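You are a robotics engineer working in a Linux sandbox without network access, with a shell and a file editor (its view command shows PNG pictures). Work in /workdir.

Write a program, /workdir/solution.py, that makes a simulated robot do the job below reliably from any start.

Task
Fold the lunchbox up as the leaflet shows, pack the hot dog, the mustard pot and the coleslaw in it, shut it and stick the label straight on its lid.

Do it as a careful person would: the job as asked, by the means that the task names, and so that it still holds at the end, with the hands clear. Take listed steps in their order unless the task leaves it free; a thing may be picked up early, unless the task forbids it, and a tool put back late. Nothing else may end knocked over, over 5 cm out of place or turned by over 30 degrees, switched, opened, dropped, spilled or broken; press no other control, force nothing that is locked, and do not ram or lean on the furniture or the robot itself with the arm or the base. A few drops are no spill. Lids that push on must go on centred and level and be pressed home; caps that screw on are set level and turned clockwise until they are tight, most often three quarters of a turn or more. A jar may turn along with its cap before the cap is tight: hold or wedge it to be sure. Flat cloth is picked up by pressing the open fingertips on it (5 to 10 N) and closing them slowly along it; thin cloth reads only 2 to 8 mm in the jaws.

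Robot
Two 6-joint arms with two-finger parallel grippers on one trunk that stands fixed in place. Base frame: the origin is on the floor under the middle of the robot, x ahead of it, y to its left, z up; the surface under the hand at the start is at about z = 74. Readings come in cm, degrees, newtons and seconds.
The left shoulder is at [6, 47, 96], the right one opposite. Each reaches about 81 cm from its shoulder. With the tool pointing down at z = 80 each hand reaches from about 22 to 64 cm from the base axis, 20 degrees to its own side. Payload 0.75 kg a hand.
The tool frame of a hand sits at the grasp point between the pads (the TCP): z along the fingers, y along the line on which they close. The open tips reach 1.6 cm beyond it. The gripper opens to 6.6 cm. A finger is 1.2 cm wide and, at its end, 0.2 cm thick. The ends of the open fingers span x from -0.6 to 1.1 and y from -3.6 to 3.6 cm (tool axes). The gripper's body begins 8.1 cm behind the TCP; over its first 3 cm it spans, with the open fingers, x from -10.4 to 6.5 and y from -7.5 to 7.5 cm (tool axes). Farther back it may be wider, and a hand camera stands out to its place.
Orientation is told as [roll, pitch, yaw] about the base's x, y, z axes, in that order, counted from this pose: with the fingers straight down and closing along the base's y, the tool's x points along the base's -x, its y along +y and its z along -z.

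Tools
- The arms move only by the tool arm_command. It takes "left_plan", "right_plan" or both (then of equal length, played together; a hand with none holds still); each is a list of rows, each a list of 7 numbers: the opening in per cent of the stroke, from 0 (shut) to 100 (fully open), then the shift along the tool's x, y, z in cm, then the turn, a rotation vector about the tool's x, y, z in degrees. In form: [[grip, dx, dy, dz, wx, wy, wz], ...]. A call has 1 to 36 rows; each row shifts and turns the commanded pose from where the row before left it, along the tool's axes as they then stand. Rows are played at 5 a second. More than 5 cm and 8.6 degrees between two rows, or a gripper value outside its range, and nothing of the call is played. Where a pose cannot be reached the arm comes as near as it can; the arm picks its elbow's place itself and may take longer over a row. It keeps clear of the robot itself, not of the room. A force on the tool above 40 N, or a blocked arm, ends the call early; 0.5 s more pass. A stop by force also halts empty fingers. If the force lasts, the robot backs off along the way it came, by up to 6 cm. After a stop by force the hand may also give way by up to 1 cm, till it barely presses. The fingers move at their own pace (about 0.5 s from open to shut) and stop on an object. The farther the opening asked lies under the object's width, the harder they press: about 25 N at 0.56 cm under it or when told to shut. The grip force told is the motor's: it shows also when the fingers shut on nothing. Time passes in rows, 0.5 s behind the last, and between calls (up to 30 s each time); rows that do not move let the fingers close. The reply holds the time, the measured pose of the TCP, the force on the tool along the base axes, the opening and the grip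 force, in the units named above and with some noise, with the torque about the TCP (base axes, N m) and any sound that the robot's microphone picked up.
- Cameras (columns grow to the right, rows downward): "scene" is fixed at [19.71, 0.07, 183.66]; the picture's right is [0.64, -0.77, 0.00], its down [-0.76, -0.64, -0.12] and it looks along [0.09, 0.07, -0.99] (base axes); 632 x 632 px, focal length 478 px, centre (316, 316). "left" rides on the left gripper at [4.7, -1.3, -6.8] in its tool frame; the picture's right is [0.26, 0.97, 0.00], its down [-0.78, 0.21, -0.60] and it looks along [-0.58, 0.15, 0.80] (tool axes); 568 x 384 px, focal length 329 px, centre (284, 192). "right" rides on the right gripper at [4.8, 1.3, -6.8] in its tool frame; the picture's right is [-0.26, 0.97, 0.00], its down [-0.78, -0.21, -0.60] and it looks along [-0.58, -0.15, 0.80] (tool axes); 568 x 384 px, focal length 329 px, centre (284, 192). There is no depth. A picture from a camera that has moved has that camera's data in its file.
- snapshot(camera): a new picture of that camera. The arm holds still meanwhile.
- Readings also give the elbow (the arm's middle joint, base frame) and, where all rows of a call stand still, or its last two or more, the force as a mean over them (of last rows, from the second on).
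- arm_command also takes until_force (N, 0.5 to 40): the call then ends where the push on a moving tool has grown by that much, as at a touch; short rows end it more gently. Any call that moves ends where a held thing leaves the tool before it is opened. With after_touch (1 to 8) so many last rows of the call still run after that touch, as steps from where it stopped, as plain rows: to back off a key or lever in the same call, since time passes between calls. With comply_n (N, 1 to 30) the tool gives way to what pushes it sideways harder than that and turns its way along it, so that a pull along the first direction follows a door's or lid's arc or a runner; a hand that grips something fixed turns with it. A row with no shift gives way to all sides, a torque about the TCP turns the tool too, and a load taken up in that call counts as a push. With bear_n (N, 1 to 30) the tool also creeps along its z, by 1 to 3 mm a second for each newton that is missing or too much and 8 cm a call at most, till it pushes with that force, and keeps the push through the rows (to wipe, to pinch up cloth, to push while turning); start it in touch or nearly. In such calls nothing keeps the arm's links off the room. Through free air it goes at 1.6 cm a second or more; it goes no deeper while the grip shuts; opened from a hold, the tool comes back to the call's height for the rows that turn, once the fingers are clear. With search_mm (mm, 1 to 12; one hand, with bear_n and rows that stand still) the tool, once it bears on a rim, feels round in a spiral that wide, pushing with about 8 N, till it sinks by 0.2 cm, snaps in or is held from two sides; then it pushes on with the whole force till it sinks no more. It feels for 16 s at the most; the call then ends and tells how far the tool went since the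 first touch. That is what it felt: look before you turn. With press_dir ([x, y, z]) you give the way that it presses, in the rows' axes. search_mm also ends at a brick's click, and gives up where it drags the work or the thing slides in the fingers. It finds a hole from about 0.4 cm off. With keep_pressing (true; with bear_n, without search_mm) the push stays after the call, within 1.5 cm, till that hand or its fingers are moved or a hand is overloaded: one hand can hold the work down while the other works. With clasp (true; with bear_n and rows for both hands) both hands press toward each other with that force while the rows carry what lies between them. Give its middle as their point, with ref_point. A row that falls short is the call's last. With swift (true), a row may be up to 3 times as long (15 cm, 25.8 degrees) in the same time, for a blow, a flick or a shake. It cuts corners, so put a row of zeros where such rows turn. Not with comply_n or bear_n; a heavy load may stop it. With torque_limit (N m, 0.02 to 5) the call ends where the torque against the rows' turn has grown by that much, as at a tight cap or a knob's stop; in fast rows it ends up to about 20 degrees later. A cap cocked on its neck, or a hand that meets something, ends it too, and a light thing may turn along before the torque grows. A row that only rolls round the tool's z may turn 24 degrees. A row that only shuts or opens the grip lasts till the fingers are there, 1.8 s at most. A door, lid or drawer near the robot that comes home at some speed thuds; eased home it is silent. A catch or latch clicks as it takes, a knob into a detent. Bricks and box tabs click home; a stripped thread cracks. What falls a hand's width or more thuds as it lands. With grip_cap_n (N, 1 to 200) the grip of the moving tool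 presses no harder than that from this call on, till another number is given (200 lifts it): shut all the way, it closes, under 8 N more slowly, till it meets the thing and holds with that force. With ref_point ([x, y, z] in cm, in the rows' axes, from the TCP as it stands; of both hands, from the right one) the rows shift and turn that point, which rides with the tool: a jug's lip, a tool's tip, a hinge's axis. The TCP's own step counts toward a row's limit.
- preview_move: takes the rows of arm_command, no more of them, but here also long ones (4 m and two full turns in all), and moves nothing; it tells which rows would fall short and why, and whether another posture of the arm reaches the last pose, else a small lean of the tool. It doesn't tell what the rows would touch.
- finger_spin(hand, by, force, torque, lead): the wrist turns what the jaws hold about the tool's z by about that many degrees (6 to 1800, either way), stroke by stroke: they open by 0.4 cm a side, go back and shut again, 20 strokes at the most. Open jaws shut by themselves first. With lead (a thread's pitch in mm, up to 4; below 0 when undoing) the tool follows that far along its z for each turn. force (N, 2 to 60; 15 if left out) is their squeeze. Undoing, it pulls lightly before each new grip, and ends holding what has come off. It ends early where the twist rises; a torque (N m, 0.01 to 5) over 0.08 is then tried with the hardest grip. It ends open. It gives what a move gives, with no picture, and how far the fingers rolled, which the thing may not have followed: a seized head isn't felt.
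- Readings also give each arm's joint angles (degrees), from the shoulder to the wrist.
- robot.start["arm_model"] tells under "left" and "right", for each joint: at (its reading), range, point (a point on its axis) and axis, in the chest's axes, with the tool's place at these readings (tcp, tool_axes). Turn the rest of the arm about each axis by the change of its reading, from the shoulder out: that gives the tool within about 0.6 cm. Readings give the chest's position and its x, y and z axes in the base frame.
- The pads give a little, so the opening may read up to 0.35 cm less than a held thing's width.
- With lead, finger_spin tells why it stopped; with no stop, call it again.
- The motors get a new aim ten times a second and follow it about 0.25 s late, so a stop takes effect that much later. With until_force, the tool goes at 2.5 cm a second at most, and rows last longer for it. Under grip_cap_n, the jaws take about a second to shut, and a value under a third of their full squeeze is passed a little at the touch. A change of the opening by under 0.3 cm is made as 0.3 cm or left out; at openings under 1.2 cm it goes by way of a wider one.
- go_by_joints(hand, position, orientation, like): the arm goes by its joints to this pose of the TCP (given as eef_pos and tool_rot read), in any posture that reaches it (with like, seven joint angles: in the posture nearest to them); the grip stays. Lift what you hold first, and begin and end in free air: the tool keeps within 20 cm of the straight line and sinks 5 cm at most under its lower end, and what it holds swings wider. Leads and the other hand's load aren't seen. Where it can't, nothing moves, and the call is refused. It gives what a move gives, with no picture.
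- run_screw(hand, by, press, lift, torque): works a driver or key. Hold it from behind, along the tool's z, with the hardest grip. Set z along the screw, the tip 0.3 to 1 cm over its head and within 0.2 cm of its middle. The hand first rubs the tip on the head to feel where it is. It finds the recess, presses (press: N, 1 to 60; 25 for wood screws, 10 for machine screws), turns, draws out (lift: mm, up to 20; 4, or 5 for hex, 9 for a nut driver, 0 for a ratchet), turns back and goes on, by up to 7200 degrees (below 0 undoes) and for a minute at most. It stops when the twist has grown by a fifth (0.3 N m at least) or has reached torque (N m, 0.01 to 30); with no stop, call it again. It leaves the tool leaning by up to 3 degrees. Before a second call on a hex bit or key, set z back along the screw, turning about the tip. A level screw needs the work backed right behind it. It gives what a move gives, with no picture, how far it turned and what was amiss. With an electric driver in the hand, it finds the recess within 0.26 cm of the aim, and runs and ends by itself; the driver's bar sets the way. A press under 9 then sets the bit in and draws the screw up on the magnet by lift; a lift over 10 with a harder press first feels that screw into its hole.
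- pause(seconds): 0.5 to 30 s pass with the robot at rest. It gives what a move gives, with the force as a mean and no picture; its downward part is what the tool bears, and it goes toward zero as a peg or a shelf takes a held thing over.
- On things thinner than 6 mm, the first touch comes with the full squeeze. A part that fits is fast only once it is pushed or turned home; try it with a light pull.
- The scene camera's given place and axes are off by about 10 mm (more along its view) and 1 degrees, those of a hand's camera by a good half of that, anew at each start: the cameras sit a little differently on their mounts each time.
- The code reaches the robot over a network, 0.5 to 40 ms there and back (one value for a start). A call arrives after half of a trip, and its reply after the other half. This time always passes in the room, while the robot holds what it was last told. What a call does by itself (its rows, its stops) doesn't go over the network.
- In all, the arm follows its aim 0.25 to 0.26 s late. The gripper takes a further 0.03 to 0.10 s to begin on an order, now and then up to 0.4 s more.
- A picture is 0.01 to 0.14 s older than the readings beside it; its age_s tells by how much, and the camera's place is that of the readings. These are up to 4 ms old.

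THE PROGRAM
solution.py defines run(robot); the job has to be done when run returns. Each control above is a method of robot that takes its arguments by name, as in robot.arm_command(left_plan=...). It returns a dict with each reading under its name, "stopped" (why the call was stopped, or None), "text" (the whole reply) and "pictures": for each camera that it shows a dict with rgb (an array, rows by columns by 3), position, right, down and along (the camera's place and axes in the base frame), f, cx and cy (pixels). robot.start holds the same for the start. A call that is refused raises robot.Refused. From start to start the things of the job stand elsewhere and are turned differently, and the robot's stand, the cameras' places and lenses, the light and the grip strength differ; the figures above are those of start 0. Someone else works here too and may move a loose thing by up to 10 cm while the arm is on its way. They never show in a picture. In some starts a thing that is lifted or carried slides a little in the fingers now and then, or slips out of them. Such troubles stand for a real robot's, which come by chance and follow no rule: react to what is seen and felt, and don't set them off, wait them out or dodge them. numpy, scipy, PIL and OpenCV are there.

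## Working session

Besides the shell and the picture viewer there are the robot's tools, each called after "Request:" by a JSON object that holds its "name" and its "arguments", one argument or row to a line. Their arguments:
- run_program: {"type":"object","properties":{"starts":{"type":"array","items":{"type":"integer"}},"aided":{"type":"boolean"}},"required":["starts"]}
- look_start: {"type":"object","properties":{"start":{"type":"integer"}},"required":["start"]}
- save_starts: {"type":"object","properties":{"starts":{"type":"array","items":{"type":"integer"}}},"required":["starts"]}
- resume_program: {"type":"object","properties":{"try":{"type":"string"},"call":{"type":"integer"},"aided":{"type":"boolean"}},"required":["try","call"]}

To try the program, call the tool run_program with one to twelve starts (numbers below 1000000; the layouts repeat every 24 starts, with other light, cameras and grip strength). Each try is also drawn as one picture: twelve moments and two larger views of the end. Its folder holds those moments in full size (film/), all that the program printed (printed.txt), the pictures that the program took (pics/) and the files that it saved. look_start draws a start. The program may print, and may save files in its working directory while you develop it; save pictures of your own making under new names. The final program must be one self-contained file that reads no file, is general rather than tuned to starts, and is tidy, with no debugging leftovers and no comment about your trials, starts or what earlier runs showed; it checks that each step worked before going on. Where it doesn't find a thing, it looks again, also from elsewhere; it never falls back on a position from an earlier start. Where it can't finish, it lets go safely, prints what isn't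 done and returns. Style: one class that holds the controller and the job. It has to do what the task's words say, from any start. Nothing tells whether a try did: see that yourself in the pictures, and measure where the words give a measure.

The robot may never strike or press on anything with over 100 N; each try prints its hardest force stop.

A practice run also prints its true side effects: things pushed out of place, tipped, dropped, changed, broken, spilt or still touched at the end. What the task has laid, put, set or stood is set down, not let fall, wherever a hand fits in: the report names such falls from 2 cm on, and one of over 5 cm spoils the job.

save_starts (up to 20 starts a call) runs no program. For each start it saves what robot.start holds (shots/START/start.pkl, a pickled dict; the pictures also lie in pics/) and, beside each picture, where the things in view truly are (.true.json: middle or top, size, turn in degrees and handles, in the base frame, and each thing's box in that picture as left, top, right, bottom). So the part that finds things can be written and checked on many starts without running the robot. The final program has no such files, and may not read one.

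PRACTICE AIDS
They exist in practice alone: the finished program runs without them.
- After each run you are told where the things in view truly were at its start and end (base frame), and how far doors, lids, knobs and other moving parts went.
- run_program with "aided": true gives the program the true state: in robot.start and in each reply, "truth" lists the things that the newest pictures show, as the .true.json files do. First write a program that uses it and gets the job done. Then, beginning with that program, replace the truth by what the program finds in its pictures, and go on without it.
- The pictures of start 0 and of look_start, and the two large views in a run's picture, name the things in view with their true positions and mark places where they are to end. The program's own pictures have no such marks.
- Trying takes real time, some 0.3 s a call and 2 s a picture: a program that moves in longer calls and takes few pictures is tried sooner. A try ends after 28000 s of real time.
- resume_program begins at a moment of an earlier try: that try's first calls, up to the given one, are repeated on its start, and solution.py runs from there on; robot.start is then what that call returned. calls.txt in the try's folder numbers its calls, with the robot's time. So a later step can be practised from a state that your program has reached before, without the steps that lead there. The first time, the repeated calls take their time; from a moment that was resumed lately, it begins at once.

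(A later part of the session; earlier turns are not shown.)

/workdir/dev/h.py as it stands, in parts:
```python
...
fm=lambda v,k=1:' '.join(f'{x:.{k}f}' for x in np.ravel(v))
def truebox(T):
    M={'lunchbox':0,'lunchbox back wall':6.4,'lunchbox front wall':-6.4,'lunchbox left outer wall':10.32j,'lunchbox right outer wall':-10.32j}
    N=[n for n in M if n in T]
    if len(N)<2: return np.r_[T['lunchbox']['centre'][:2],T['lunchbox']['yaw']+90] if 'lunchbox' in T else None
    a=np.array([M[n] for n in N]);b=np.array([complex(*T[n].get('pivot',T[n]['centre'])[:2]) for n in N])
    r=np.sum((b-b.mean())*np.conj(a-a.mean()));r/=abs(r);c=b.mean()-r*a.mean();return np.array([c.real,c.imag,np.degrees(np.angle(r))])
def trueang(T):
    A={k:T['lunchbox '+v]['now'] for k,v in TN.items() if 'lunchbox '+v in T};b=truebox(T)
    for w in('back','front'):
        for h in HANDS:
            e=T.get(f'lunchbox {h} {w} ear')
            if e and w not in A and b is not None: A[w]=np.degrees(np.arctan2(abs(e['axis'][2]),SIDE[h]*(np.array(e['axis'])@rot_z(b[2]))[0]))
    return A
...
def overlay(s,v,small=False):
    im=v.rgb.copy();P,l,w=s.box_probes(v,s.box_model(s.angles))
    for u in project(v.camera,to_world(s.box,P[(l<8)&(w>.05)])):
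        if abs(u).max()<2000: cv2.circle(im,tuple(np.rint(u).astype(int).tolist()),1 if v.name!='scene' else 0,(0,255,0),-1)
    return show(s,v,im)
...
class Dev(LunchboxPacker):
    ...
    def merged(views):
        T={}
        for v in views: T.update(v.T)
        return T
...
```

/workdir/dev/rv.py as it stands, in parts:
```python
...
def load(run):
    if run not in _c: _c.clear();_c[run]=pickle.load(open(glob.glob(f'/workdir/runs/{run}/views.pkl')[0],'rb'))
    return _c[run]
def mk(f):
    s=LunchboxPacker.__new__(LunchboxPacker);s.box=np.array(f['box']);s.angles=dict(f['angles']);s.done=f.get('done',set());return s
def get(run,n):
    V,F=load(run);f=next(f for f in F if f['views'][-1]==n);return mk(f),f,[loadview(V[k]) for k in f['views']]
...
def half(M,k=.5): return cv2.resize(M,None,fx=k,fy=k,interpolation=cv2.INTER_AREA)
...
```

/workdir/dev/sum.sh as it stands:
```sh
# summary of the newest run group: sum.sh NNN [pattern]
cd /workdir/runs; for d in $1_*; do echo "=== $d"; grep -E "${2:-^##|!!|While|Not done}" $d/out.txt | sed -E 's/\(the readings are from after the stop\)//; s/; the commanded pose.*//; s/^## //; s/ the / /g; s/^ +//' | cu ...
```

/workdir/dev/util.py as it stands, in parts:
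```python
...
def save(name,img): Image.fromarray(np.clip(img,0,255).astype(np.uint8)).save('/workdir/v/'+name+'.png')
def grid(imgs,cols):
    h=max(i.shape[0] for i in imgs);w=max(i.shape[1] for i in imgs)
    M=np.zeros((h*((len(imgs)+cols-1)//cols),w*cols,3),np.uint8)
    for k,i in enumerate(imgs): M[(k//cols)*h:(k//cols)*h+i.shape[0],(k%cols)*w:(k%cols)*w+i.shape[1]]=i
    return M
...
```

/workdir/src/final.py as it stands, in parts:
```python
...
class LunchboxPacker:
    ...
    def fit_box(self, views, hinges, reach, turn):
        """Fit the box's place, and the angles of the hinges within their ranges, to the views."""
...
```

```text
truly, at the start (base frame, cm): lunchbox middle [25.6, 13.9, 74.2], turned -92.0 degrees; hot dog middle [29.4, 45.0, 76.0], turned 75.0 degrees; lunchbox inside top [26.0, 13.9, 74.3], turned -92.0 degrees; mustard pot middle [55.1, 32.0, 75.3], turned -17.0 degrees; coleslaw middle [44.1, 40.1, 75.7], turned 40.0 degrees; label middle [24.2, -28.7, 81.5], turned -91.0 degrees; lunchbox right outer wall middle [25.1, 0.4, 74.2], turned to 0.0 degrees (shut 90.0, open 0.0); lunchbox right back ear middle [34.5, 0.7, 74.1], turned to 0.0 degrees (shut 90.0, open 0.0); lunchbox right wall top middle [24.9, -3.1, 74.2], turned to 0.0 degrees (shut 90.0, open 0.0); lunchbox right inner wall middle [24.8, -6.5, 74.2], turned to 0.0 degrees (shut 90.0, open 0.0); lunchbox back wall middle [35.2, 13.5, 74.1], turned to 0.0 degrees (shut 90.0, open 0.0); lunchbox right front ear middle [15.7, 1.5, 74.2], turned to -0.0 degrees (shut 90.0, open 0.0); lunchbox right lid wing middle [44.2, 1.6, 74.1], turned to 0.0 degrees (shut 90.0, open 0.0); lunchbox front wall middle [16.1, 14.3, 74.2], turned to -0.0 degrees (shut 90.0, open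 0.0); lunchbox lid middle [44.6, 13.1, 74.1], turned to -0.0 degrees (shut 90.0, open 0.0); lunchbox left inner wall middle [26.5, 34.3, 74.1], turned to -0.0 degrees (shut 90.0, open 0.0)
truly, at the end (base frame, cm): label middle [38.3, 4.6, 80.4], turned -89.0 degrees; thumb nut middle [25.0, -49.5, 74.8], turned 180.0 degrees; pink runner stone middle [35.0, -51.0, 74.9], turned -90.0 degrees; label feeder middle [29.6, -29.6, 77.7], turned -102.0 degrees; thumb nut middle [25.0, -55.5, 74.8], turned 180.0 degrees; crank arm middle [43.1, -55.7, 76.8], turned -90.0 degrees; grey bed stone middle [35.0, -60.0, 74.9], turned -90.0 degrees; catch cup middle [26.0, -63.0, 76.7], turned -90.0 degrees; mill bridge middle [48.5, -56.5, 76.4], turned -90.0 degrees; parts rest middle [46.5, -56.5, 74.8], turned -90.0 degrees; lunchbox left wall top middle [38.5, 16.4, 80.5], turned to 83.9 degrees (shut 90.0, open 0.0); lunchbox left outer wall middle [38.5, 16.8, 77.3], turned to 89.6 degrees (shut 90.0, open 0.0); lunchbox left inner wall middle [38.5, 16.0, 77.4], turned to 95.4 degrees (shut 90.0, open 0.0); lunchbox left lid wing middle [38.5, 15.5, 77.9], turned to 92.7 degrees (shut 90.0, open 0.0); lunchbox lid middle [38.6, 6.4, 80.2], turned to 91.5 degrees (shut 90.0, open 0.0); lunchbox front wall middle [32.0, 6.4, 77.3], turned to 89.3 degrees (shut 90.0, open 0.0)
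truly, parts that move: lunchbox right outer wall turns from 90 (shut) to 0 (open) degrees: 0 at the start, 0 to 90.4 on the way, 89.6 at the end; lunchbox right back ear turns from 90 (shut) to 0 (open) degrees: 0 at the start, -31.6 to 148.9 on the way, 89.6 at the end; lunchbox right wall top turns from 90 (shut) to 0 (open) degrees: 0 at the start, 0 to 99.6 on the way, 88.3 at the end; lunchbox right inner wall turns from 90 (shut) to 0 (open) degrees: 0 at the start, -0.1 to 109.8 on the way, 91.1 at the end; lunchbox back wall turns from 90 (shut) to 0 (open) degrees: 0 at the start, -0.1 to 148.8 on the way, 90.7 at the end; lunchbox right front ear turns from 90 (shut) to 0 (open) degrees: -0 at the start, -24.7 to 151 on the way, 89.6 at the end; lunchbox right lid wing turns from 90 (shut) to 0 (open) degrees: 0 at the start, -10.4 to 152.4 on the way, 90.6 at the end; lunchbox front wall turns from 90 (shut) to 0 (open) degrees: -0 at the start, -0 to 146.8 on the way, 89.3 at the end

start 139: the program ran to its end; ended at 948 s after 520 calls; force stops 0; side effects: none; picture: runs/158_start139/film.png
truly, at the start (base frame, cm): lunchbox middle [28.5, 17.0, 74.1], turned -67.0 degrees; hot dog middle [29.3, 40.2, 76.0], turned 140.0 degrees; lunchbox inside top [28.9, 17.1, 74.3], turned -67.0 degrees; mustard pot middle [60.1, 35.8, 75.3], turned -110.0 degrees; coleslaw middle [50.6, 43.0, 75.7], turned -101.0 degrees; label middle [42.9, -35.5, 81.5], turned -61.0 degrees; lunchbox right front ear middle [24.9, 1.4, 74.1], turned to -0.0 degrees (shut 90.0, open 0.0); lunchbox right outer wall middle [33.8, 4.6, 74.1], turned to 0.0 degrees (shut 90.0, open 0.0); lunchbox right wall top middle [35.2, 1.3, 74.1], turned to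 0.0 degrees (shut 90.0, open 0.0); lunchbox right inner wall middle [36.5, -1.8, 74.1], turned to 0.0 degrees (shut 90.0, open 0.0); lunchbox right back ear middle [42.2, 8.8, 74.1], turned to 0.0 degrees (shut 90.0, open 0.0); lunchbox front wall middle [19.8, 13.2, 74.1], turned to 0.0 degrees (shut 90.0, open 0.0); lunchbox left back ear middle [32.1, 32.5, 74.1], turned to -0.0 degrees (shut 90.0, open 0.0); lunchbox left lid wing middle [41.5, 35.1, 74.1], turned to 0.0 degrees (shut 90.0, open 0.0); lunchbox left wall top middle [21.8, 32.6, 74.1], turned to -0.0 degrees (shut 90.0, open 0.0); lunchbox left inner wall middle [20.5, 35.7, 74.1], turned to -0.0 degrees (shut 90.0, open 0.0)
truly, at the end (base frame, cm): lunchbox middle [40.0, 6.6, 74.1], turned -90.0 degrees; label middle [40.3, 4.9, 80.4], turned -89.0 degrees; label feeder middle [45.2, -34.2, 77.7], turned -61.0 degrees; pink runner stone middle [35.0, -56.0, 74.9], turned -90.0 degrees; thumb nut middle [25.0, -54.5, 74.8], turned 180.0 degrees; thumb nut middle [25.0, -60.5, 74.8], turned 180.0 degrees; crank arm middle [43.1, -60.7, 76.8], turned -90.0 degrees; grey bed stone middle [35.0, -65.0, 74.9], turned -90.0 degrees; mill bridge middle [48.5, -61.5, 76.4], turned -90.0 degrees; parts rest middle [46.5, -61.5, 74.8], turned -90.0 degrees; catch cup middle [26.0, -68.0, 76.7], turned -90.0 degrees; lunchbox left wall top middle [40.0, 16.6, 80.5], turned to 82.5 degrees (shut 90.0, open 0.0); lunchbox left outer wall middle [40.0, 16.9, 77.3], turned to 89.6 degrees (shut 90.0, open 0.0); lunchbox left inner wall middle [40.0, 16.2, 77.4], turned to 96.8 degrees (shut 90.0, open 0.0); lunchbox left lid wing middle [40.0, 15.7, 77.9], turned to 92.4 degrees (shut 90.0, open 0.0); lunchbox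 lid middle [40.1, 6.6, 80.2], turned to 91.5 degrees (shut 90.0, open 0.0)
truly, parts that move: lunchbox right front ear turns from 90 (shut) to 0 (open) degrees: -0 at the start, -27 to 147.8 on the way, 89.6 at the end; lunchbox right outer wall turns from 90 (shut) to 0 (open) degrees: 0 at the start, 0 to 90.4 on the way, 89.6 at the end; lunchbox right wall top turns from 90 (shut) to 0 (open) degrees: 0 at the start, 0 to 99.5 on the way, 84.7 at the end; lunchbox right inner wall turns from 90 (shut) to 0 (open) degrees: 0 at the start, 0 to 109.6 on the way, 94.7 at the end; lunchbox right back ear turns from 90 (shut) to 0 (open) degrees: 0 at the start, -37.2 to 153.9 on the way, 89.6 at the end; lunchbox front wall turns from 90 (shut) to 0 (open) degrees: 0 at the start, 0 to 147.6 on the way, 89.3 at the end; lunchbox left back ear turns from 90 (shut) to 0 (open) degrees: -0 at the start, -37.2 to 151.6 on the way, 89.6 at the end; lunchbox left lid wing turns from 90 (shut) to 0 (open) degrees: 0 at the start, -27 to 154.9 on the way, 92.4 at the end

start 140: the program ran to its end; ended at 894 s after 480 calls; force stops 0; side effects: none; picture: runs/158_start140/film.png
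truly, at the start (base frame, cm): lunchbox middle [26.5, 2.7, 74.1], turned -96.0 degrees; hot dog middle [32.3, 37.6, 75.8], turned 149.0 degrees; lunchbox inside top [26.9, 2.7, 74.3], turned -96.0 degrees; mustard pot middle [56.6, 33.5, 75.3], turned 33.0 degrees; coleslaw middle [48.9, 46.1, 75.7], turned -163.0 degrees; label middle [36.8, -27.9, 81.5], turned -66.0 degrees; lunchbox back wall middle [36.1, 1.8, 74.1], turned to -0.0 degrees (shut 90.0, open 0.0); lunchbox right back ear middle [34.6, -11.0, 74.1], turned to 0.0 degrees (shut 90.0, open 0.0); lunchbox lid middle [45.4, 0.8, 74.1], turned to -0.0 degrees (shut 90.0, open 0.0); lunchbox right lid wing middle [44.4, -10.7, 74.1], turned to 0.0 degrees (shut 90.0, open 0.0); lunchbox right outer wall middle [25.2, -10.7, 74.1], turned to 0.0 degrees (shut 90.0, open 0.0); lunchbox right wall top middle [24.8, -14.2, 74.1], turned to 0.0 degrees (shut 90.0, open 0.0); lunchbox left back ear middle [37.2, 14.6, 74.1], turned to 0.0 degrees (shut 90.0, open 0.0); lunchbox right inner wall middle [24.5, -17.6, 74.1], turned to 0.0 degrees (shut 90.0, open 0.0); lunchbox left lid wing middle [46.7, 12.3, 74.1], turned to 0.0 degrees (shut 90.0, open 0.0); lunchbox tuck flap middle [54.4, -0.1, 74.1], turned to -0.0 degrees (shut 90.0, open 0.0)
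truly, at the end (base frame, cm): label middle [38.1, 3.9, 80.4], turned -88.0 degrees; thumb nut middle [25.0, -54.5, 74.8], turned 180.0 degrees; pink runner stone middle [35.0, -56.0, 74.9], turned -90.0 degrees; label feeder middle [39.2, -26.8, 77.7], turned -66.0 degrees; thumb nut middle [25.0, -60.5, 74.8], turned 180.0 degrees; crank arm middle [43.1, -60.7, 76.8], turned -90.0 degrees; grey bed stone middle [35.0, -65.0, 74.9], turned -90.0 degrees; mill bridge middle [48.5, -61.5, 76.4], turned -90.0 degrees; parts rest middle [46.5, -61.5, 74.8], turned -90.0 degrees; lunchbox left wall top middle [38.0, 16.1, 80.5], turned to 82.0 degrees (shut 90.0, open 0.0); lunchbox left outer wall middle [38.0, 16.4, 77.3], turned to 89.6 degrees (shut 90.0, open 0.0); lunchbox left inner wall middle [38.0, 15.7, 77.4], turned to 97.3 degrees (shut 90.0, open 0.0); lunchbox left lid wing middle [38.0, 15.2, 77.9], turned to 91.3 degrees (shut 90.0, open 0.0); lunchbox lid middle [38.1, 6.0, 80.2], turned to 91.4 degrees (shut 90.0, open 0.0); lunchbox front wall middle [31.6, 6.0, 77.3], turned to 89.3 degrees (shut 90.0, open 0.0); lunchbox tuck flap middle [31.9, 6.0, 77.2], turned to 88.1 degrees (shut 90.0, open 0.0)
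truly, parts that move: lunchbox back wall turns from 90 (shut) to 0 (open) degrees: -0 at the start, -0.1 to 148.9 on the way, 90.7 at the end; lunchbox right back ear turns from 90 (shut) to 0 (open) degrees: 0 at the start, -31.5 to 148.3 on the way, 89.6 at the end; lunchbox lid turns from 90 (shut) to 0 (open) degrees: -0 at the start, -5 to 91.5 on the way, 91.4 at the end; lunchbox right lid wing turns from 90 (shut) to 0 (open) degrees: 0 at the start, -11.4 to 154.8 on the way, 92.1 at the end; lunchbox right outer wall turns from 90 (shut) to 0 (open) degrees: 0 at the start, 0 to 90.4 on the way, 89.6 at the end; lunchbox right wall top turns from 90 (shut) to 0 (open) degrees: 0 at the start, 0 to 99.5 on the way, 86 at the end; lunchbox left back ear turns from 90 (shut) to 0 (open) degrees: 0 at the start, -31.6 to 147.5 on the way, 89.6 at the end; lunchbox right inner wall turns from 90 (shut) to 0 (open) degrees: 0 at the start, -0.1 to 109.8 on the way, 93.3 at the end

start 141: the program ran to its end; ended at 905 s after 499 calls; force stops 0; side effects: none; picture: runs/158_start141/film.png
truly, at the start (base frame, cm): lunchbox middle [29.0, -4.0, 74.1], turned -67.0 degrees; hot dog middle [31.1, 34.1, 75.8], turned -106.0 degrees; lunchbox inside top [29.4, -3.9, 74.3], turned -67.0 degrees; mustard pot middle [50.3, 39.5, 75.3], turned 86.0 degrees; coleslaw middle [49.6, 30.3, 75.7], turned 111.0 degrees; label middle [35.1, -35.0, 81.5], turned -74.0 degrees; lunchbox back wall middle [37.8, -0.3, 74.1], turned to -0.0 degrees (shut 90.0, open 0.0); lunchbox right back ear middle [42.7, -12.2, 74.1], turned to 0.0 degrees (shut 90.0, open 0.0); lunchbox right outer wall middle [34.3, -16.5, 74.1], turned to 0.0 degrees (shut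 90.0, open 0.0); lunchbox right wall top middle [35.7, -19.7, 74.1], turned to 0.0 degrees (shut 90.0, open 0.0); lunchbox front wall middle [20.3, -7.8, 74.1], turned to 0.0 degrees (shut 90.0, open 0.0); lunchbox lid middle [46.5, 3.4, 74.1], turned to -0.0 degrees (shut 90.0, open 0.0); lunchbox right lid wing middle [51.1, -7.2, 74.1], turned to 0.0 degrees (shut 90.0, open 0.0); lunchbox right front ear middle [25.4, -19.6, 74.1], turned to -0.0 degrees (shut 90.0, open 0.0); lunchbox left back ear middle [32.7, 11.5, 74.1], turned to 0.0 degrees (shut 90.0, open 0.0); lunchbox right inner wall middle [37.0, -22.8, 74.1], turned to 0.0 degrees (shut 90.0, open 0.0)
truly, at the end (base frame, cm): label middle [38.0, 3.4, 80.4], turned -89.0 degrees; label feeder middle [37.6, -34.3, 77.7], turned -74.0 degrees; thumb nut middle [25.0, -59.5, 74.8], turned 180.0 degrees; pink runner stone middle [35.0, -61.0, 74.9], turned -90.0 degrees; thumb nut middle [25.0, -65.5, 74.8], turned 180.0 degrees; crank arm middle [43.1, -65.7, 76.8], turned -90.0 degrees; lunchbox left wall top middle [37.8, 15.8, 80.5], turned to 82.1 degrees (shut 90.0, open 0.0); grey bed stone middle [35.0, -70.0, 74.9], turned -90.0 degrees; lunchbox left outer wall middle [37.8, 16.1, 77.3], turned to 89.6 degrees (shut 90.0, open 0.0); lunchbox left inner wall middle [37.8, 15.4, 77.4], turned to 97.2 degrees (shut 90.0, open 0.0); catch cup middle [26.0, -73.0, 76.7], turned -90.0 degrees; lunchbox left lid wing middle [37.9, 14.9, 77.9], turned to 91.9 degrees (shut 90.0, open 0.0); mill bridge middle [48.5, -66.5, 76.4], turned -90.0 degrees; parts rest middle [46.5, -66.5, 74.8], turned -90.0 degrees; lunchbox lid middle [38.1, 5.7, 80.2], turned to 91.5 degrees (shut 90.0, open 0.0);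 lunchbox front wall middle [31.6, 5.6, 77.3], turned to 89.3 degrees (shut 90.0, open 0.0)
truly, parts that move: lunchbox back wall turns from 90 (shut) to 0 (open) degrees: -0 at the start, -0.1 to 151.7 on the way, 90.6 at the end; lunchbox right back ear turns from 90 (shut) to 0 (open) degrees: 0 at the start, -43.3 to 149.2 on the way, 89.6 at the end; lunchbox right outer wall turns from 90 (shut) to 0 (open) degrees: 0 at the start, 0 to 90.4 on the way, 89.6 at the end; lunchbox right wall top turns from 90 (shut) to 0 (open) degrees: 0 at the start, 0 to 99.2 on the way, 93.5 at the end; lunchbox front wall turns from 90 (shut) to 0 (open) degrees: 0 at the start, 0 to 145.8 on the way, 89.3 at the end; lunchbox lid turns from 90 (shut) to 0 (open) degrees: -0 at the start, -4.5 to 91.5 on the way, 91.5 at the end; lunchbox right lid wing turns from 90 (shut) to 0 (open) degrees: 0 at the start, -12.3 to 154.4 on the way, 92 at the end; lunchbox right front ear turns from 90 (shut) to 0 (open) degrees: -0 at the start, -21.8 to 147.6 on the way, 89.6 at the end

start 142: the program ran to its end; ended at 920 s after 503 calls; force stops 0; side effects: none; picture: runs/158_start142/film.png
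truly, at the start (base frame, cm): lunchbox middle [26.1, 17.8, 74.1], turned -83.0 degrees; hot dog middle [33.6, 45.3, 75.8], turned -34.0 degrees; lunchbox inside top [26.5, 17.8, 74.3], turned -83.0 degrees; mustard pot middle [65.4, 38.6, 75.3], turned -6.0 degrees; coleslaw middle [54.3, 36.6, 75.7], turned 170.0 degrees; label middle [33.1, -30.3, 81.5], turned -112.0 degrees; lunchbox right outer wall middle [27.8, 4.4, 74.1], turned to 0.0 degrees (shut 90.0, open 0.0); lunchbox right wall top middle [28.2, 0.9, 74.1], turned to 0.0 degrees (shut 90.0, open 0.0); lunchbox right inner wall middle [28.6, -2.5, 74.1], turned to 0.0 degrees (shut 90.0, open 0.0); lunchbox right back ear middle [37.0, 6.2, 74.1], turned to 0.0 degrees (shut 90.0, open 0.0); lunchbox right front ear middle [18.3, 3.9, 74.1], turned to -0.0 degrees (shut 90.0, open 0.0); lunchbox back wall middle [35.6, 19.0, 74.1], turned to -0.0 degrees (shut 90.0, open 0.0); lunchbox front wall middle [16.7, 16.6, 74.1], turned to 0.0 degrees (shut 90.0, open 0.0); lunchbox right lid wing middle [46.4, 8.7, 74.1], turned to 0.0 degrees (shut 90.0, open 0.0); lunchbox lid middle [44.9, 20.1, 74.1], turned to -0.0 degrees (shut 90.0, open 0.0); lunchbox left outer wall middle [24.5, 31.2, 74.1], turned to 0.0 degrees (shut 90.0, open 0.0)
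truly, at the end (base frame, cm): label middle [38.2, 4.0, 80.4], turned -89.0 degrees; label feeder middle [35.5, -31.3, 77.7], turned -112.0 degrees; thumb nut middle [25.0, -49.5, 74.8], turned 180.0 degrees; pink runner stone middle [35.0, -51.0, 74.9], turned -90.0 degrees; thumb nut middle [25.0, -55.5, 74.8], turned 180.0 degrees; crank arm middle [43.1, -55.7, 76.8], turned -90.0 degrees; grey bed stone middle [35.0, -60.0, 74.9], turned -90.0 degrees; mill bridge middle [48.5, -56.5, 76.4], turned -90.0 degrees; parts rest middle [46.5, -56.5, 74.8], turned -90.0 degrees; lunchbox left wall top middle [38.0, 16.1, 80.5], turned to 82.6 degrees (shut 90.0, open 0.0); lunchbox left outer wall middle [38.0, 16.4, 77.3], turned to 89.6 degrees (shut 90.0, open 0.0); lunchbox left inner wall middle [38.0, 15.7, 77.4], turned to 96.7 degrees (shut 90.0, open 0.0); lunchbox left lid wing middle [38.0, 15.2, 77.9], turned to 92.1 degrees (shut 90.0, open 0.0); lunchbox lid middle [38.1, 6.1, 80.2], turned to 91.5 degrees (shut 90.0, open 0.0); lunchbox front wall middle [31.6, 6.0, 77.3], turned to 89.3 degrees (shut 90.0, open 0.0); lunchbox tuck flap middle [31.9, 6.0, 77.2], turned to 88.1 degrees (shut 90.0, open 0.0)
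truly, parts that move: lunchbox right outer wall turns from 90 (shut) to 0 (open) degrees: 0 at the start, 0 to 90.4 on the way, 89.6 at the end; lunchbox right wall top turns from 90 (shut) to 0 (open) degrees: 0 at the start, 0 to 99.7 on the way, 93.8 at the end; lunchbox right inner wall turns from 90 (shut) to 0 (open) degrees: 0 at the start, 0 to 108.1 on the way, 85.6 at the end; lunchbox right back ear turns from 90 (shut) to 0 (open) degrees: 0 at the start, -34.5 to 150.7 on the way, 89.6 at the end; lunchbox right front ear turns from 90 (shut) to 0 (open) degrees: -0 at the start, -18.4 to 149.3 on the way, 89.6 at the end; lunchbox back wall turns from 90 (shut) to 0 (open) degrees: -0 at the start, -0 to 149.5 on the way, 90.7 at the end; lunchbox front wall turns from 90 (shut) to 0 (open) degrees: 0 at the start, 0 to 144.5 on the way, 89.3 at the end; lunchbox right lid wing turns from 90 (shut) to 0 (open) degrees: 0 at the start, -10.5 to 155.3 on the way, 92 at the end

start 143: the program ran to its end; ended at 974 s after 528 calls; force stops 0; side effects: none; picture: runs/158_start143/film.png
truly, at the start (base frame, cm): lunchbox middle [23.4, 13.4, 74.1], turned -92.0 degrees; hot dog middle [24.3, 39.5, 76.0], turned 84.0 degrees; lunchbox inside top [23.8, 13.4, 74.3], turned -92.0 degrees; mustard pot middle [52.9, 41.7, 75.3], turned 43.0 degrees; coleslaw middle [40.3, 34.9, 75.7], turned 99.0 degrees; label middle [38.6, -28.8, 81.5], turned -71.0 degrees; lunchbox right back ear middle [32.3, 0.1, 74.1], turned to 0.0 degrees (shut 90.0, open 0.0); lunchbox right outer wall middle [22.9, -0.1, 74.1], turned to 0.0 degrees (shut 90.0, open 0.0); lunchbox back wall middle [33.0, 13.0, 74.1], turned to -0.0 degrees (shut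 90.0, open 0.0); lunchbox right wall top middle [22.7, -3.6, 74.1], turned to 0.0 degrees (shut 90.0, open 0.0); lunchbox right inner wall middle [22.6, -7.0, 74.1], turned to 0.0 degrees (shut 90.0, open 0.0); lunchbox right lid wing middle [42.0, 1.0, 74.1], turned to 0.0 degrees (shut 90.0, open 0.0); lunchbox lid middle [42.4, 12.6, 74.1], turned to -0.0 degrees (shut 90.0, open 0.0); lunchbox left back ear middle [33.4, 25.8, 74.1], turned to 0.0 degrees (shut 90.0, open 0.0); lunchbox left inner wall middle [24.3, 33.8, 74.1], turned to -0.0 degrees (shut 90.0, open 0.0); lunchbox left outer wall middle [24.0, 26.9, 74.2], turned to 0.0 degrees (shut 90.0, open 0.0)
truly, at the end (base frame, cm): lunchbox middle [38.0, 5.5, 74.1], turned -90.0 degrees; label middle [38.1, 3.5, 80.4], turned -91.0 degrees; pink runner stone middle [35.0, -56.0, 74.9], turned -90.0 degrees; label feeder middle [41.1, -27.9, 77.7], turned -71.0 degrees; crank arm middle [43.1, -60.7, 76.8], turned -90.0 degrees; grey bed stone middle [35.0, -65.0, 74.9], turned -90.0 degrees; lunchbox left wall top middle [38.0, 15.5, 80.5], turned to 83.2 degrees (shut 90.0, open 0.0); mill bridge middle [48.5, -61.5, 76.4], turned -90.0 degrees; parts rest middle [46.5, -61.5, 74.8], turned -90.0 degrees; lunchbox left outer wall middle [38.0, 15.9, 77.3], turned to 89.6 degrees (shut 90.0, open 0.0); lunchbox left inner wall middle [38.0, 15.1, 77.4], turned to 96.1 degrees (shut 90.0, open 0.0); lunchbox left lid wing middle [38.1, 14.6, 77.9], turned to 93.0 degrees (shut 90.0, open 0.0); lunchbox lid middle [38.1, 5.5, 80.2], turned to 91.5 degrees (shut 90.0, open 0.0); lunchbox front wall middle [31.5, 5.6, 77.3], turned to 89.4 degrees (shut 90.0, open 0.0); lunchbox tuck flap middle [31.9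, 5.5, 77.2], turned to 88.1 degrees (shut 90.0, open 0.0); lunchbox right wall top middle [37.9, -4.5, 80.4], turned to 93.3 degrees (shut 90.0, open 0.0)
truly, parts that move: lunchbox right back ear turns from 90 (shut) to 0 (open) degrees: 0 at the start, -32.6 to 148.4 on the way, 89.6 at the end; lunchbox right outer wall turns from 90 (shut) to 0 (open) degrees: 0 at the start, 0 to 90.4 on the way, 89.6 at the end; lunchbox back wall turns from 90 (shut) to 0 (open) degrees: -0 at the start, -0.1 to 149.1 on the way, 90.6 at the end; lunchbox right wall top turns from 90 (shut) to 0 (open) degrees: 0 at the start, 0 to 99.5 on the way, 93.3 at the end; lunchbox right inner wall turns from 90 (shut) to 0 (open) degrees: 0 at the start, 0 to 110 on the way, 86 at the end; lunchbox right lid wing turns from 90 (shut) to 0 (open) degrees: 0 at the start, -9.3 to 156.2 on the way, 93.4 at the end; lunchbox lid turns from 90 (shut) to 0 (open) degrees: -0 at the start, -4.8 to 91.5 on the way, 91.5 at the end; lunchbox left back ear turns from 90 (shut) to 0 (open) degrees: 0 at the start, -32.8 to 151.6 on the way, 89.6 at the end
```

```bash
cd /workdir; sh dev/sum.sh 158 'While|Not done|force|CRASH|## end|packed|thud|left the tool' | cut -c1-170; for s in runs/158_start*; do echo $s $(grep '^## \[' $s/out.txt | cut -d' ' -f4- | sort | uniq -c | awk '$1>1'); done
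```

```text
=== 158_start132
While trying to raise back wall: box is not where it should be;!! stopped in row 13 (left hand): held thing left tool;The lunchbox is packed and labelled.;end [557] 1002s
=== 158_start133
!! stopped in row 4 (left hand): held thing left tool;The lunchbox is packed and labelled.;end [500] 917s real 1354s;
=== 158_start134
!! stopped in row 14 (right hand): held thing left tool;The lunchbox is packed and labelled.;end [478] 889s real 1319s;
=== 158_start135
!! stopped in row 11 (right hand): held thing left tool;!! stopped in row 6 (right hand): held thing left tool;The lunchbox is packed and labelled.;end [517] 934s real 13
=== 158_start136
!! stopped in row 13 (right hand): held thing left tool;The lunchbox is packed and labelled.;end [525] 930s real 1418s;
=== 158_start137
!! stopped in row 14 (right hand): held thing left tool;The lunchbox is packed and labelled.;end [501] 917s real 1405s;
=== 158_start138
The lunchbox is packed and labelled.;end [508] 931s real 1423s;
=== 158_start139
!! stopped in row 13 (left hand): held thing left tool;The lunchbox is packed and labelled.;end [520] 948s real 1394s;
=== 158_start140
The lunchbox is packed and labelled.;end [480] 894s real 1309s;
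=== 158_start141
The lunchbox is packed and labelled.;end [499] 905s real 1309s;
=== 158_start142
!! stopped in row 11 (right hand): held thing left tool;The lunchbox is packed and labelled.;end [503] 920s real 1334s;
=== 158_start143
!! stopped in row 6 (right hand): held thing left tool;The lunchbox is packed and labelled.;end [528] 974s real 1510s;
runs/158_start132 2 raise the back wall
runs/158_start133
runs/158_start134
runs/158_start135
runs/158_start136
runs/158_start137
runs/158_start138
runs/158_start139
runs/158_start140
runs/158_start141
runs/158_start142
runs/158_start143 2 fold the right wing
```

```bash
cd /workdir; awk '/raise the back wall/{p=1} /fold the right ears/{p=0} p' runs/158_start132/out.txt | grep -E '^\* fit|^##|While' | cut -c1-190; echo; awk '/fold the right wing/{p=1} /fold the left wing/{p=0} p' runs/158_start143/out.txt | grep -vE 'travel|survey' | cut -c1-170
```

```text
## [118] 147s raise the back wall
* fit[127] q0.39 true(30.5 6.4 1.2) err(0.1 0.2 -0.5) lW=4
* fit[134] q0.38 true(30.5 6.4 1.0) err(0.1 0.2 -0.6) lW=21
* fit[148] q0.18 true(40.2 6.7 -3.5) err(0.2 -0.1 0.2) 
* fit[158] q0.09 true(39.6 6.4 -12.4) err(0.6 0.3 1.9) lW~6(-6)
* fit[161] q0.08 true(39.6 6.5 -12.4) err(0.1 2.1 -1.0) lW~6(-6)
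While trying to raise the back wall: the box is not where it should be
## [161] 247s take stock
* fit[170] q0.36 true(39.6 6.4 -12.7) err(-0.1 0.2 -0.1) Lid=-1 T=0 lFE=1 lBE=-21 lW=6(+4) rBE=-21 rO=0(+4) rT=0 rI=-0 rW=0 B=90 F=0
## [170] 264s raise the back wall
* fit[185] q0.22 true(41.1 7.2 -4.4) err(0.1 0.1 0.4) 
* fit[190] q0.24 true(41.1 7.4 -3.7) err(0.1 0.1 0.2) 
* fit[201] q0.32 true(40.4 7.1 -5.3) err(-0.2 0.1 -0.7) lBE=-21 lW=6 rBE=-21 rW=0 B=89 F=24(+6)
## [201] 319s raise the front wall
* fit[215] q0.41 true(40.8 7.1 -6.5) err(-0.1 0.1 -0.3) F=87 lFE=-11 B=88

## [401] 702s fold the right wing
  [403] 709.4 fold_wing:1703>hold_box:1455 L(-6.7 5.4 5.0) e(-3 1 -1) F(-3 3 4) g5.08
  [404] 711.0 fold_wing:1703>hold_box:1456>pinch:1100>grip:498 L(-6.5 5.4 4.9) e(-1 1 -2) F(-5 2 4) g0.24
  [405] 713.5 fold_wing:1703>hold_box:1458>shift_box:1468 L(-6.4 5.3 5.1) e(-0 -0 -0) F(-7 6 3) g0.24
* fit[408] q0.47 true(38.0 5.7 0.1) err(0.2 0.2 -0.7) 
  [409] 716.2 fold_wing:1704 L(-6.6 5.3 4.9) e(0 -1 -2) F(-5 4 19) g0.24
  [411] 722.5 fold_wing:1708 R(11.2 -11.5 12.2) e(-4 -0 -1) F(-17 -8 3) g5.59
  [412] 726.2 fold_wing:1709 R(5.0 -9.4 12.3) e(-1 -2 0) F(11 4 -7) g5.61
  [413] 729.1 fold_wing:1710 R(5.6 -5.3 12.2) e(-0 -2 -1) F(-10 -10 4) g2.21
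  [415] 742.2 fold_wing:1712 R(4.8 -17.3 12.4) e(-2 0 1) F(11 5 -8) g5.51
* fit[418] q0.47 true(38.1 5.7 0.1) err(0.3 0.2 0.5) Lid=-0
## [418] 747s fold the right wing
* fit[421] q0.47 true(38.1 5.7 0.1) err(0.2 0.2 0.7) 
  [422] 749.9 fold_wing:1704 L(-6.5 5.4 4.9) e(1 -1 -2) F(-2 2 19) g0.24
  [424] 756.3 fold_wing:1708 R(6.7 -12.1 12.2) e(-3 -1 -1) F(-13 -7 4) g5.51
  [425] 758.5 fold_wing:1709 R(4.9 -9.3 12.1) e(-2 -1 -2) F(12 6 -8) g5.51
  [426] 761.4 fold_wing:1710 R(5.6 -5.3 12.2) e(-1 -1 -1) F(-9 -9 5) g2.28
  [428] 774.5 fold_wing:1712 R(4.9 -17.3 12.1) e(-2 0 -2) F(12 5 -7) g5.51
* fit[431] q0.47 true(38.1 5.7 0.1) err(0.3 0.3 -0.1) Lid=-1
```

```bash
cd /workdir; cat src/p3.py
```

```text
    def expect(self, name, angle, low, high):
        """Note where a hinge should come to rest, and in what range the next survey is to seek it."""
        self.angles[name], self.unsure[name] = angle, (low, high)

    def doubt(self, *names, by=25):
        for name in names:
            self.unsure.setdefault(name, (self.angles[name] - by, self.angles[name] + by))

    def loose_hinges(self):
        """The hinges that can have been moved unawares, each with its whole range."""
        if 'laid out' not in self.done or 'shut' in self.done:
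            return {}
        hinges = {} if 'left side' in self.done else {'front': (-1, 120), 'back': (-1, 120)}
        hinges.update(lid=(-45, 95), flap=(-45, 120))
        for hand in HANDS:
            hinges[f'{hand} wing'] = (-45, 120)
            if self.angles[f'{hand} outer'] < 75:
                hinges.update({f'{hand} {wall} ear': (-60, 120) for wall in ('front', 'back')})
                hinges.update({f'{hand} {part}': (-1, 100) for part in ('outer', 'top', 'inner')})
        return hinges

    def recognise(self, views, hinges, reach, least=.25):
        """Take over the place and the angles that fit the views best, if they fit well enough."""
        before, views = (self.box, self.angles), [view for view in views if view.name in HANDS or self.scene_camera]
        if self.fit_box(views, hinges, reach, max(16, 4 * reach)) > least:
            return True
        self.box, self.angles = before
        return False

    def glance(self, hand, hinges=None):
        """Update the box's place from where the hand is. If that fails, look from above and come back."""
        if not self.recognise([self.look(hand), self.look('scene')], hinges or {}, 3, .12):
            pose = self.goal[hand]
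            self.go(hand, shifted(pose), raised(pose, 1.5))
            self.travel({hand: self.lookout(hand, self.spot(6, 0, 5), self.box[2] - 55 * SIDE[hand], 36, 26)})
            if not self.recognise([self.look(hand)], hinges or {}, 5, .12):
                raise RuntimeError('the box is not where it should be')
            self.travel({hand: raised(pose, 1.5)})
            self.go(hand, shifted(pose), pose)

    def survey(self, *hands, target=(3, 0, 5)):
        """Look at the box with these hands, or all that are free, and update its place and angles."""
        hands, views = hands or [hand for hand in HANDS if not self.holds(hand)], []
        if self.angles['back'] > 30 and 'left side' not in self.done:
            self.doubt('back')
        for azimuth, tilt, height, reach in ((55, 36, 26, 5), (80, 25, 29, 14)):
            self.travel({hand: self.lookout(hand, self.spot(*target), self.box[2] - azimuth * SIDE[hand], tilt, height)
                         for hand in hands})
            views += [self.look(name) for name in (*hands, 'scene')]
            if self.recognise(views[-1 - len(hands):], self.unsure, reach):
                break
        else:
            if not self.recognise(views, {**self.unsure, **self.loose_hinges()}, 5, .2):
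                raise RuntimeError('the box does not look as it should')
        self.unsure = {}
        return views

    # ---- Seeing the food and the label

    @staticmethod
    def tint(view, name, shade=0.0):
        """From 0 to 1, how much each pixel has the colour that marks a thing."""
        red, green, blue = np.moveaxis(view.colours, 2, 0) / (3 * view.light)
        sausage = ramp(red - np.maximum(green, blue), .16, .25) * ramp(view.light, .15, .25)
        if name == 'coleslaw':
            return ramp(np.minimum(red, blue) - green, .01, .04) * ramp(view.light, .15, .25)
        if name == 'mustard pot':
            yellow = green - blue + .034 * shade
            return ramp(yellow + green - red, .025, .055) * ramp(yellow, .08, .11) * ramp(view.light, .4, .55)
        return sausage if name == 'hot dog' else ramp(view.light, .55, .75) * ramp(view.warm, .1, .06)

    def food_clue(self, view, name, near, width):
        """The sausage, with its streak of mustard filled in, or a pot's top against its surroundings."""
        length, _, height = FOOD[name]
        scale = self.scale(view, near)
        found = self.tint(view, name, shade=ramp(scale, 15, 27))
        if name == 'hot dog':
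            found, doubt = -grow(-grow(found, .65 * scale), .65 * scale), np.interp(width, [.12, .5], [.9, .4])
            points = lattice(np.arange(-9, 9.1, .25), np.arange(-1.6, 1.7, .4), (height - .7,))
            beyond = np.hypot(np.maximum(abs(points[:, 0]) - 7.25, 0), points[:, 1]) - .6
        else:
            found, doubt = found * (1 - grow(ramp(blur(self.tint(view, 'hot dog'), .3 * scale), .2, .4), scale)), .2
            points = lattice(*[np.arange(-3.6, 3.7, .4)] * 2, (height - .3,))
            beyond = norm(points[:, :2]) - (length / 2 - .4)
        points, inside = points[beyond < 1.1] + (near[2] - TABLE) * UP, beyond[beyond < 1.1] < 0
        layers = np.array([blur(layer * view.open, width * scale) for layer in (found, found - doubt * (1 - found))])
        return view, layers, (points, 1 * inside, contrast(inside, ~inside))

    def find_food(self, views, name, guess, reach, turn=90, foot=0.0):
        """The place of a piece of food near the guess, or None."""
        turn, near = turn * (name == 'hot dog'), to_world(guess, foot * UP)
        place, _ = self.best_place([self.food_clue(view, name, near, .5) for view in views], guess, reach, 1, turn, 9)
        clues = [self.food_clue(view, name, near, .12) for view in views]
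        for step in (.3, .08):
            place, _ = self.best_place(clues, place, 4 * step, step, min(turn, 25 * step), 6 * step)
        return place if max(self.rate(*clue, place[None])[0] for clue in clues) > .25 else None

    def seek_food(self, *names):
        """Find food anywhere on the table, looking from more places until all of it is seen."""
        for target in ((37, 41), (26, 38), (52, 36), (32, 16), (50, 14), (38, -6)):
            if target[1] < 30 and not self.holds('right'):
                self.travel({'right': self.parked('right')})
            self.travel({'left': self.lookout('left', np.array([*target, TABLE]), -20, 15, 27)})
            views = [self.look('left')]
            found = {name: self.find_food(views, name, np.array([*target, 0.0]), 24) for name in names}
            self.food.update({name: place for name, place in found.items() if place is not None})
            names = [name for name, place in found.items() if place is None]
            if not names:
                return
        raise RuntimeError(f'the {names[0]} is not to be seen')

    def label_clue(self, view, height, droop, width):
        """The label's red head and white body against what it lies on."""
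        spacing = max(.38, 1.5 * width)
        points = lattice(*(spacing * (np.arange(-size // spacing, size // spacing + 1) + .5) for size in (6.6, 4.8)),
                         (height,))
        points[:, 2] -= droop * points[:, 0]
        inside = (abs(points[:, :2]) < [5.7, 3.8]).all(1)
        head, around = inside & (points[:, 0] > 3.45), ~inside & (points[:, 0] > -2)
        scale = self.scale(view, self.spot(0, -20, height))
        layers = np.array([blur((self.tint(view, name) - .5) * view.open, width * scale)
                           for name in ('hot dog', 'paper')])
        weights = np.r_[contrast(head, ~head & (points[:, 0] > 2)), contrast(inside & ~head, around)]
        return view, layers, (np.r_[points, points], np.repeat([0, 1], len(points)), weights)

    def find_label(self, views, guess, reach, turn, height=LABEL_HEIGHT, droop=0.0, least=.9):
        """The place of the label near the guess, with its yaw toward the red head, or None."""
        rough, clues = ([self.label_clue(view, height, droop, width) for view in views] for width in (.7, .15))
        place, _ = self.best_place(rough, guess, reach, 1, turn, 8)
        for step in (.3, .08):
            place, _ = self.best_place(clues, place, 4 * step, step, 20 * step, 5 * step)
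        return place if max(self.rate(*clue, place[None])[0] for clue in clues) > least else None

    def seek_label(self):
        for target in ((36, -30), (30, -20), (48, -30), (36, -44)):
            self.travel({'right': self.lookout('right', np.array([*target, TABLE]), 20, 15, 29)})
            place = self.find_label([self.look('right')], np.array([*target, 0.0]), 22, 72)
            if place is not None:
                self.label = place
                return
        raise RuntimeError('the label is not to be seen')
```

```bash
cd /workdir/dev; cat rv.py; cat pv.py; python3 - <<'EOF'
import pickle
V,F=pickle.load(open('/workdir/runs/158_start132/views.pkl','rb'))
for f in F:
    if f['kind']=='box' and 140<f['views'][0]<170: print(f['views'],[V[n]['name'] for n in f['views']],f['box'],f['a'],{k:round(v) for k,v in f['angles'].items() if abs(v)>.5})
EOF
```

```text
"""offline replay of the finders"""
from h import *
from util import save
_c={}
def load(run):
    if run not in _c: _c.clear();_c[run]=pickle.load(open(glob.glob(f'/workdir/runs/{run}/views.pkl')[0],'rb'))
    return _c[run]
def mk(f):
    s=LunchboxPacker.__new__(LunchboxPacker);s.box=np.array(f['box']);s.angles=dict(f['angles']);s.done=f.get('done',set());return s
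def get(run,n):
    V,F=load(run);f=next(f for f in F if f['views'][-1]==n);return mk(f),f,[loadview(V[k]) for k in f['views']]
gray=lambda a,lo=0,hi=1:np.dstack([np.clip((a-lo)/(hi-lo),0,1)*255]*3).astype(np.uint8)
def half(M,k=.5): return cv2.resize(M,None,fx=k,fy=k,interpolation=cv2.INTER_AREA)
if __name__=='__main__':
    ims=[]
    for a in sys.argv[2:]:
        s,f,views=get(sys.argv[1],int(a));q=s.fit_box(views,f['hinges'],*f['a'],**f['k']);print(q,{SH[n]:round(s.angles[n]) for n in f['hinges']})
        ims+=[overlay(s,v) for v in views]
        if len(sys.argv)==3: ims+=[show(s,v,gray(v.card,-1,1)) for v in views]+[show(s,v,gray(np.max(v.edges,0)+.2*v.known)) for v in views]
    save('a',half(grid(ims,3),.7))
import sys
from util import *
import numpy as np,cv2
r=sys.argv[1];ims=[]
for n in sys.argv[2:]:
    f=glob.glob(f'/workdir/runs/{r}/pics/{int(n):03d}_*.png')[0];im=np.array(Image.open(f).convert('RGB'))
    im=np.ascontiguousarray(cv2.resize(im[120:408,100:526],(568,384)) if 'scene' in f else im[::-1,::-1]);cv2.putText(im,n,(4,24),0,.9,(0,200,0),2);ims.append(im)
M=grid(ims,int(np.ceil(len(ims)**.5)));k=min(1,(.8e6/M.shape[0]/M.shape[1])**.5);save('a',cv2.resize(M,None,fx=k,fy=k,interpolation=cv2.INTER_AREA))Traceback (most recent call last):
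  File "<stdin>", line 2, in <module>
ModuleNotFoundError: No module named 'final'
```

```bash
cd /workdir/dev; python3 - <<'EOF'
from rv import *
V,F=load('158_start132')
ims=[]
for f in F:
    if f['kind']=='box' and 150<f['views'][0]<162:
        print(f['views'],[V[n]['name'] for n in f['views']],f['box'],f['a'],{k:round(v) for k,v in f['angles'].items() if abs(v)>.5})
        s,f,views=get('158_start132',f['views'][-1])
        for v in views:
            s=mk(f);q=s.fit_box([v],f['hinges'],*f['a']);print(v.name,q,s.box)
        s=mk(f);q=s.fit_box(views,f['hinges'],*f['a']);print(q,s.box)
        ims+=[overlay(s,v) for v in views]
save('a',half(grid(ims,2),.9))
EOF
```

```text
[157, 158] ['right', 'scene'] [40.45  6.61 -3.3 ] (3, 16) {'back': 88, 'left back ear': -20, 'right back ear': -20}
right 0.1280325658647223 [ 40.24   7.89 -10.4 ]
scene 0.12955378995299788 [ 39.65   6.68 -12.3 ]
0.09479296834289093 [ 40.15   6.77 -10.5 ]
[161] ['right'] [40.45  6.61 -3.3 ] (5, 20) {'back': 88, 'left back ear': -20, 'right back ear': -20}
right 0.08104109687877534 [ 39.66   8.62 -13.4 ]
0.08104109687877534 [ 39.66   8.62 -13.4 ]
```

View /workdir/v/a.png

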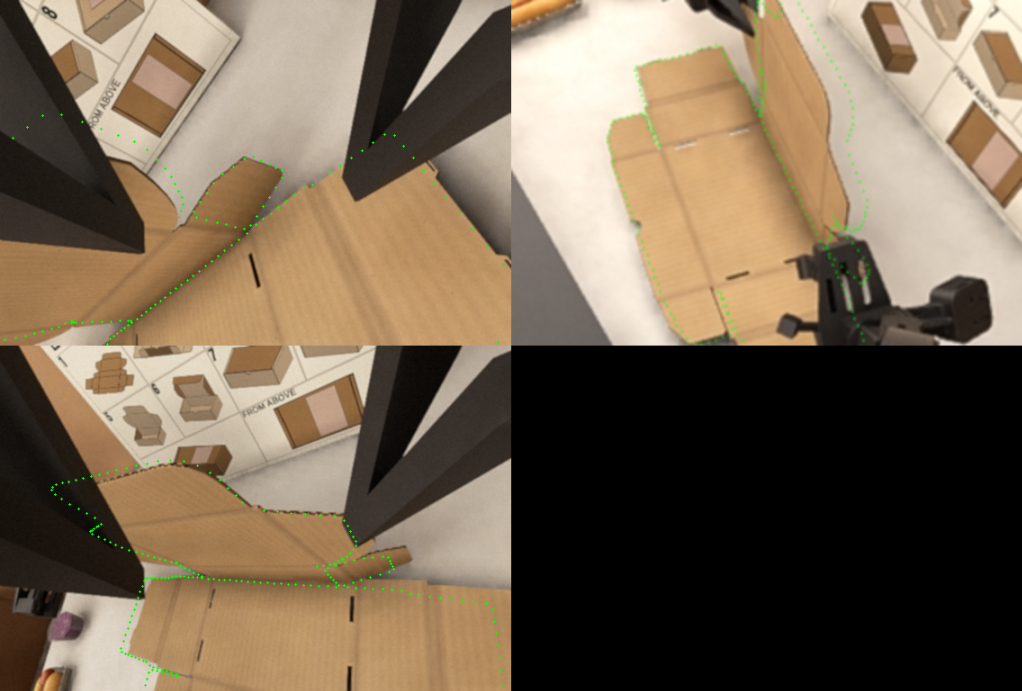

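```bash
cd /workdir/dev; cat > /tmp/g.py <<'EOF'
import sys; sys.path.insert(0,'/workdir/dev')
from rv import *
for run in sys.argv[1:]:
    V,F=load(run)
    for f in F:
        if f['kind']=='box' and f['what']=='raise the back wall' and not f['hinges']:
            s,f,views=get(run,f['views'][-1]);T=Dev.merged(views);tb=truebox(T)+f['shift'];o=f'{run} {f["views"][-1]}'
            b=f['angles']['back']
            for hg in ({},{'back':(b-15,b+15)}):
                s=mk(f);q=s.fit_box(views,hg,*f['a']);o+=f' | q{q:.2f} err({fm(s.box-tb)}) B{s.angles["back"]:.0f}'
            print(o,'true',round(trueang(T).get('back',0)),round(trueang(T).get('lid',0)),flush=True)
EOF
(python3 /tmp/g.py 158_start13{2,3,4,5,6,7} 157_start129 > /tmp/g1 &  python3 /tmp/g.py 158_start1{38,39,40,41,42,43} 157_start130 > /tmp/g2; wait); cat /tmp/g1 /tmp/g2
```

```text
158_start132 148 | q0.18 err(0.2 -0.1 0.2) B50 | q0.18 err(0.2 -0.1 0.2) B50 true 45 4
158_start132 158 | q0.09 err(0.6 0.3 1.9) B88 | q0.14 err(0.6 1.0 1.4) B92 true 93 -1
158_start132 161 | q0.08 err(0.1 2.1 -1.0) B88 | q0.08 err(0.1 2.1 -1.0) B88 true 93 -1
158_start132 185 | q0.22 err(0.1 0.1 0.4) B88 | q0.22 err(0.1 0.1 0.4) B88 true 90 -1
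158_start132 190 | q0.24 err(0.1 0.1 0.2) B88 | q0.28 err(0.2 0.1 -0.1) B90 true 89 1
158_start133 132 | q0.36 err(0.0 0.2 0.3) B50 | q0.36 err(0.0 0.2 0.3) B50 true 46 4
158_start133 142 | q0.32 err(-0.2 0.0 0.7) B88 | q0.40 err(-0.0 -0.0 0.5) B90 true 90 0
158_start134 116 | q0.34 err(0.2 0.0 -0.3) B50 | q0.28 err(0.1 -0.6 -0.2) B46 true 47 4
158_start134 126 | q0.25 err(0.2 0.3 0.9) B88 | q0.33 err(0.4 0.3 0.6) B92 true 90 2
158_start135 148 | q0.37 err(0.1 -0.0 -0.3) B50 | q0.37 err(-0.0 0.0 0.2) B46 true 46 3
158_start135 158 | q0.30 err(0.1 0.6 1.4) B88 | q0.37 err(0.2 0.4 1.1) B90 true 90 0
158_start136 148 | q0.34 err(0.0 0.0 0.1) B50 | q0.34 err(0.1 -0.0 -0.2) B48 true 46 4
158_start136 158 | q0.30 err(0.0 0.1 0.5) B88 | q0.38 err(0.2 0.1 0.7) B92 true 91 0
158_start137 132 | q0.20 err(0.1 -0.1 0.7) B50 | q0.20 err(0.1 -0.1 0.7) B50 true 47 4
158_start137 142 | q0.25 err(0.1 0.2 1.0) B88 | q0.31 err(0.2 0.2 0.7) B90 true 90 1
157_start129 132 | q0.20 err(0.0 -0.3 -0.9) B50 | q0.21 err(-0.2 -0.3 -0.3) B48 true 47 3
157_start129 142 | q0.18 err(-0.2 -0.1 0.9) B88 | q0.25 err(-0.0 -0.0 0.9) B90 true 89 1
158_start138 132 | q0.21 err(0.1 -0.4 0.2) B50 | q0.21 err(0.1 -0.4 0.2) B50 true 48 2
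158_start138 142 | q0.21 err(0.0 0.0 0.6) B88 | q0.21 err(0.0 0.0 0.6) B88 true 88 1
158_start139 148 | q0.29 err(-0.1 0.2 -0.4) B50 | q0.27 err(-0.1 -0.6 -0.4) B46 true 46 4
158_start139 158 | q0.19 err(-0.7 -0.3 0.2) B88 | q0.23 err(-0.1 -0.2 -0.8) B92 true 91 1
158_start140 116 | q0.19 err(0.2 -0.2 -0.2) B50 | q0.18 err(0.2 -0.2 -0.2) B48 true 48 3
158_start140 126 | q0.27 err(0.0 -0.0 0.3) B88 | q0.27 err(0.0 -0.0 0.3) B88 true 88 1
158_start141 132 | q0.29 err(0.1 -0.0 0.1) B50 | q0.31 err(0.1 -0.0 0.1) B48 true 47 2
158_start141 142 | q0.37 err(0.0 0.0 0.2) B88 | q0.40 err(0.2 0.0 -0.1) B90 true 90 0
158_start142 136 | q0.21 err(-0.0 -0.1 -0.2) B50 | q0.21 err(-0.1 -0.2 -0.3) B48 true 48 3
158_start142 146 | q0.22 err(-0.1 0.0 0.5) B88 | q0.28 err(0.1 0.0 0.2) B90 true 90 1
158_start143 146 | q0.16 err(0.3 -0.2 0.6) B50 | q0.17 err(0.2 -0.1 1.2) B48 true 45 4
158_start143 156 | q0.21 err(0.2 0.3 1.0) B88 | q0.24 err(0.4 0.3 0.7) B90 true 89 1
157_start130 132 | q0.34 err(0.1 0.2 -0.2) B50 | q0.34 err(0.1 0.2 -0.2) B50 true 47 3
157_start130 142 | q0.28 err(-0.3 0.1 -0.2) B88 | q0.28 err(-0.3 0.1 -0.2) B88 true 90 1
```

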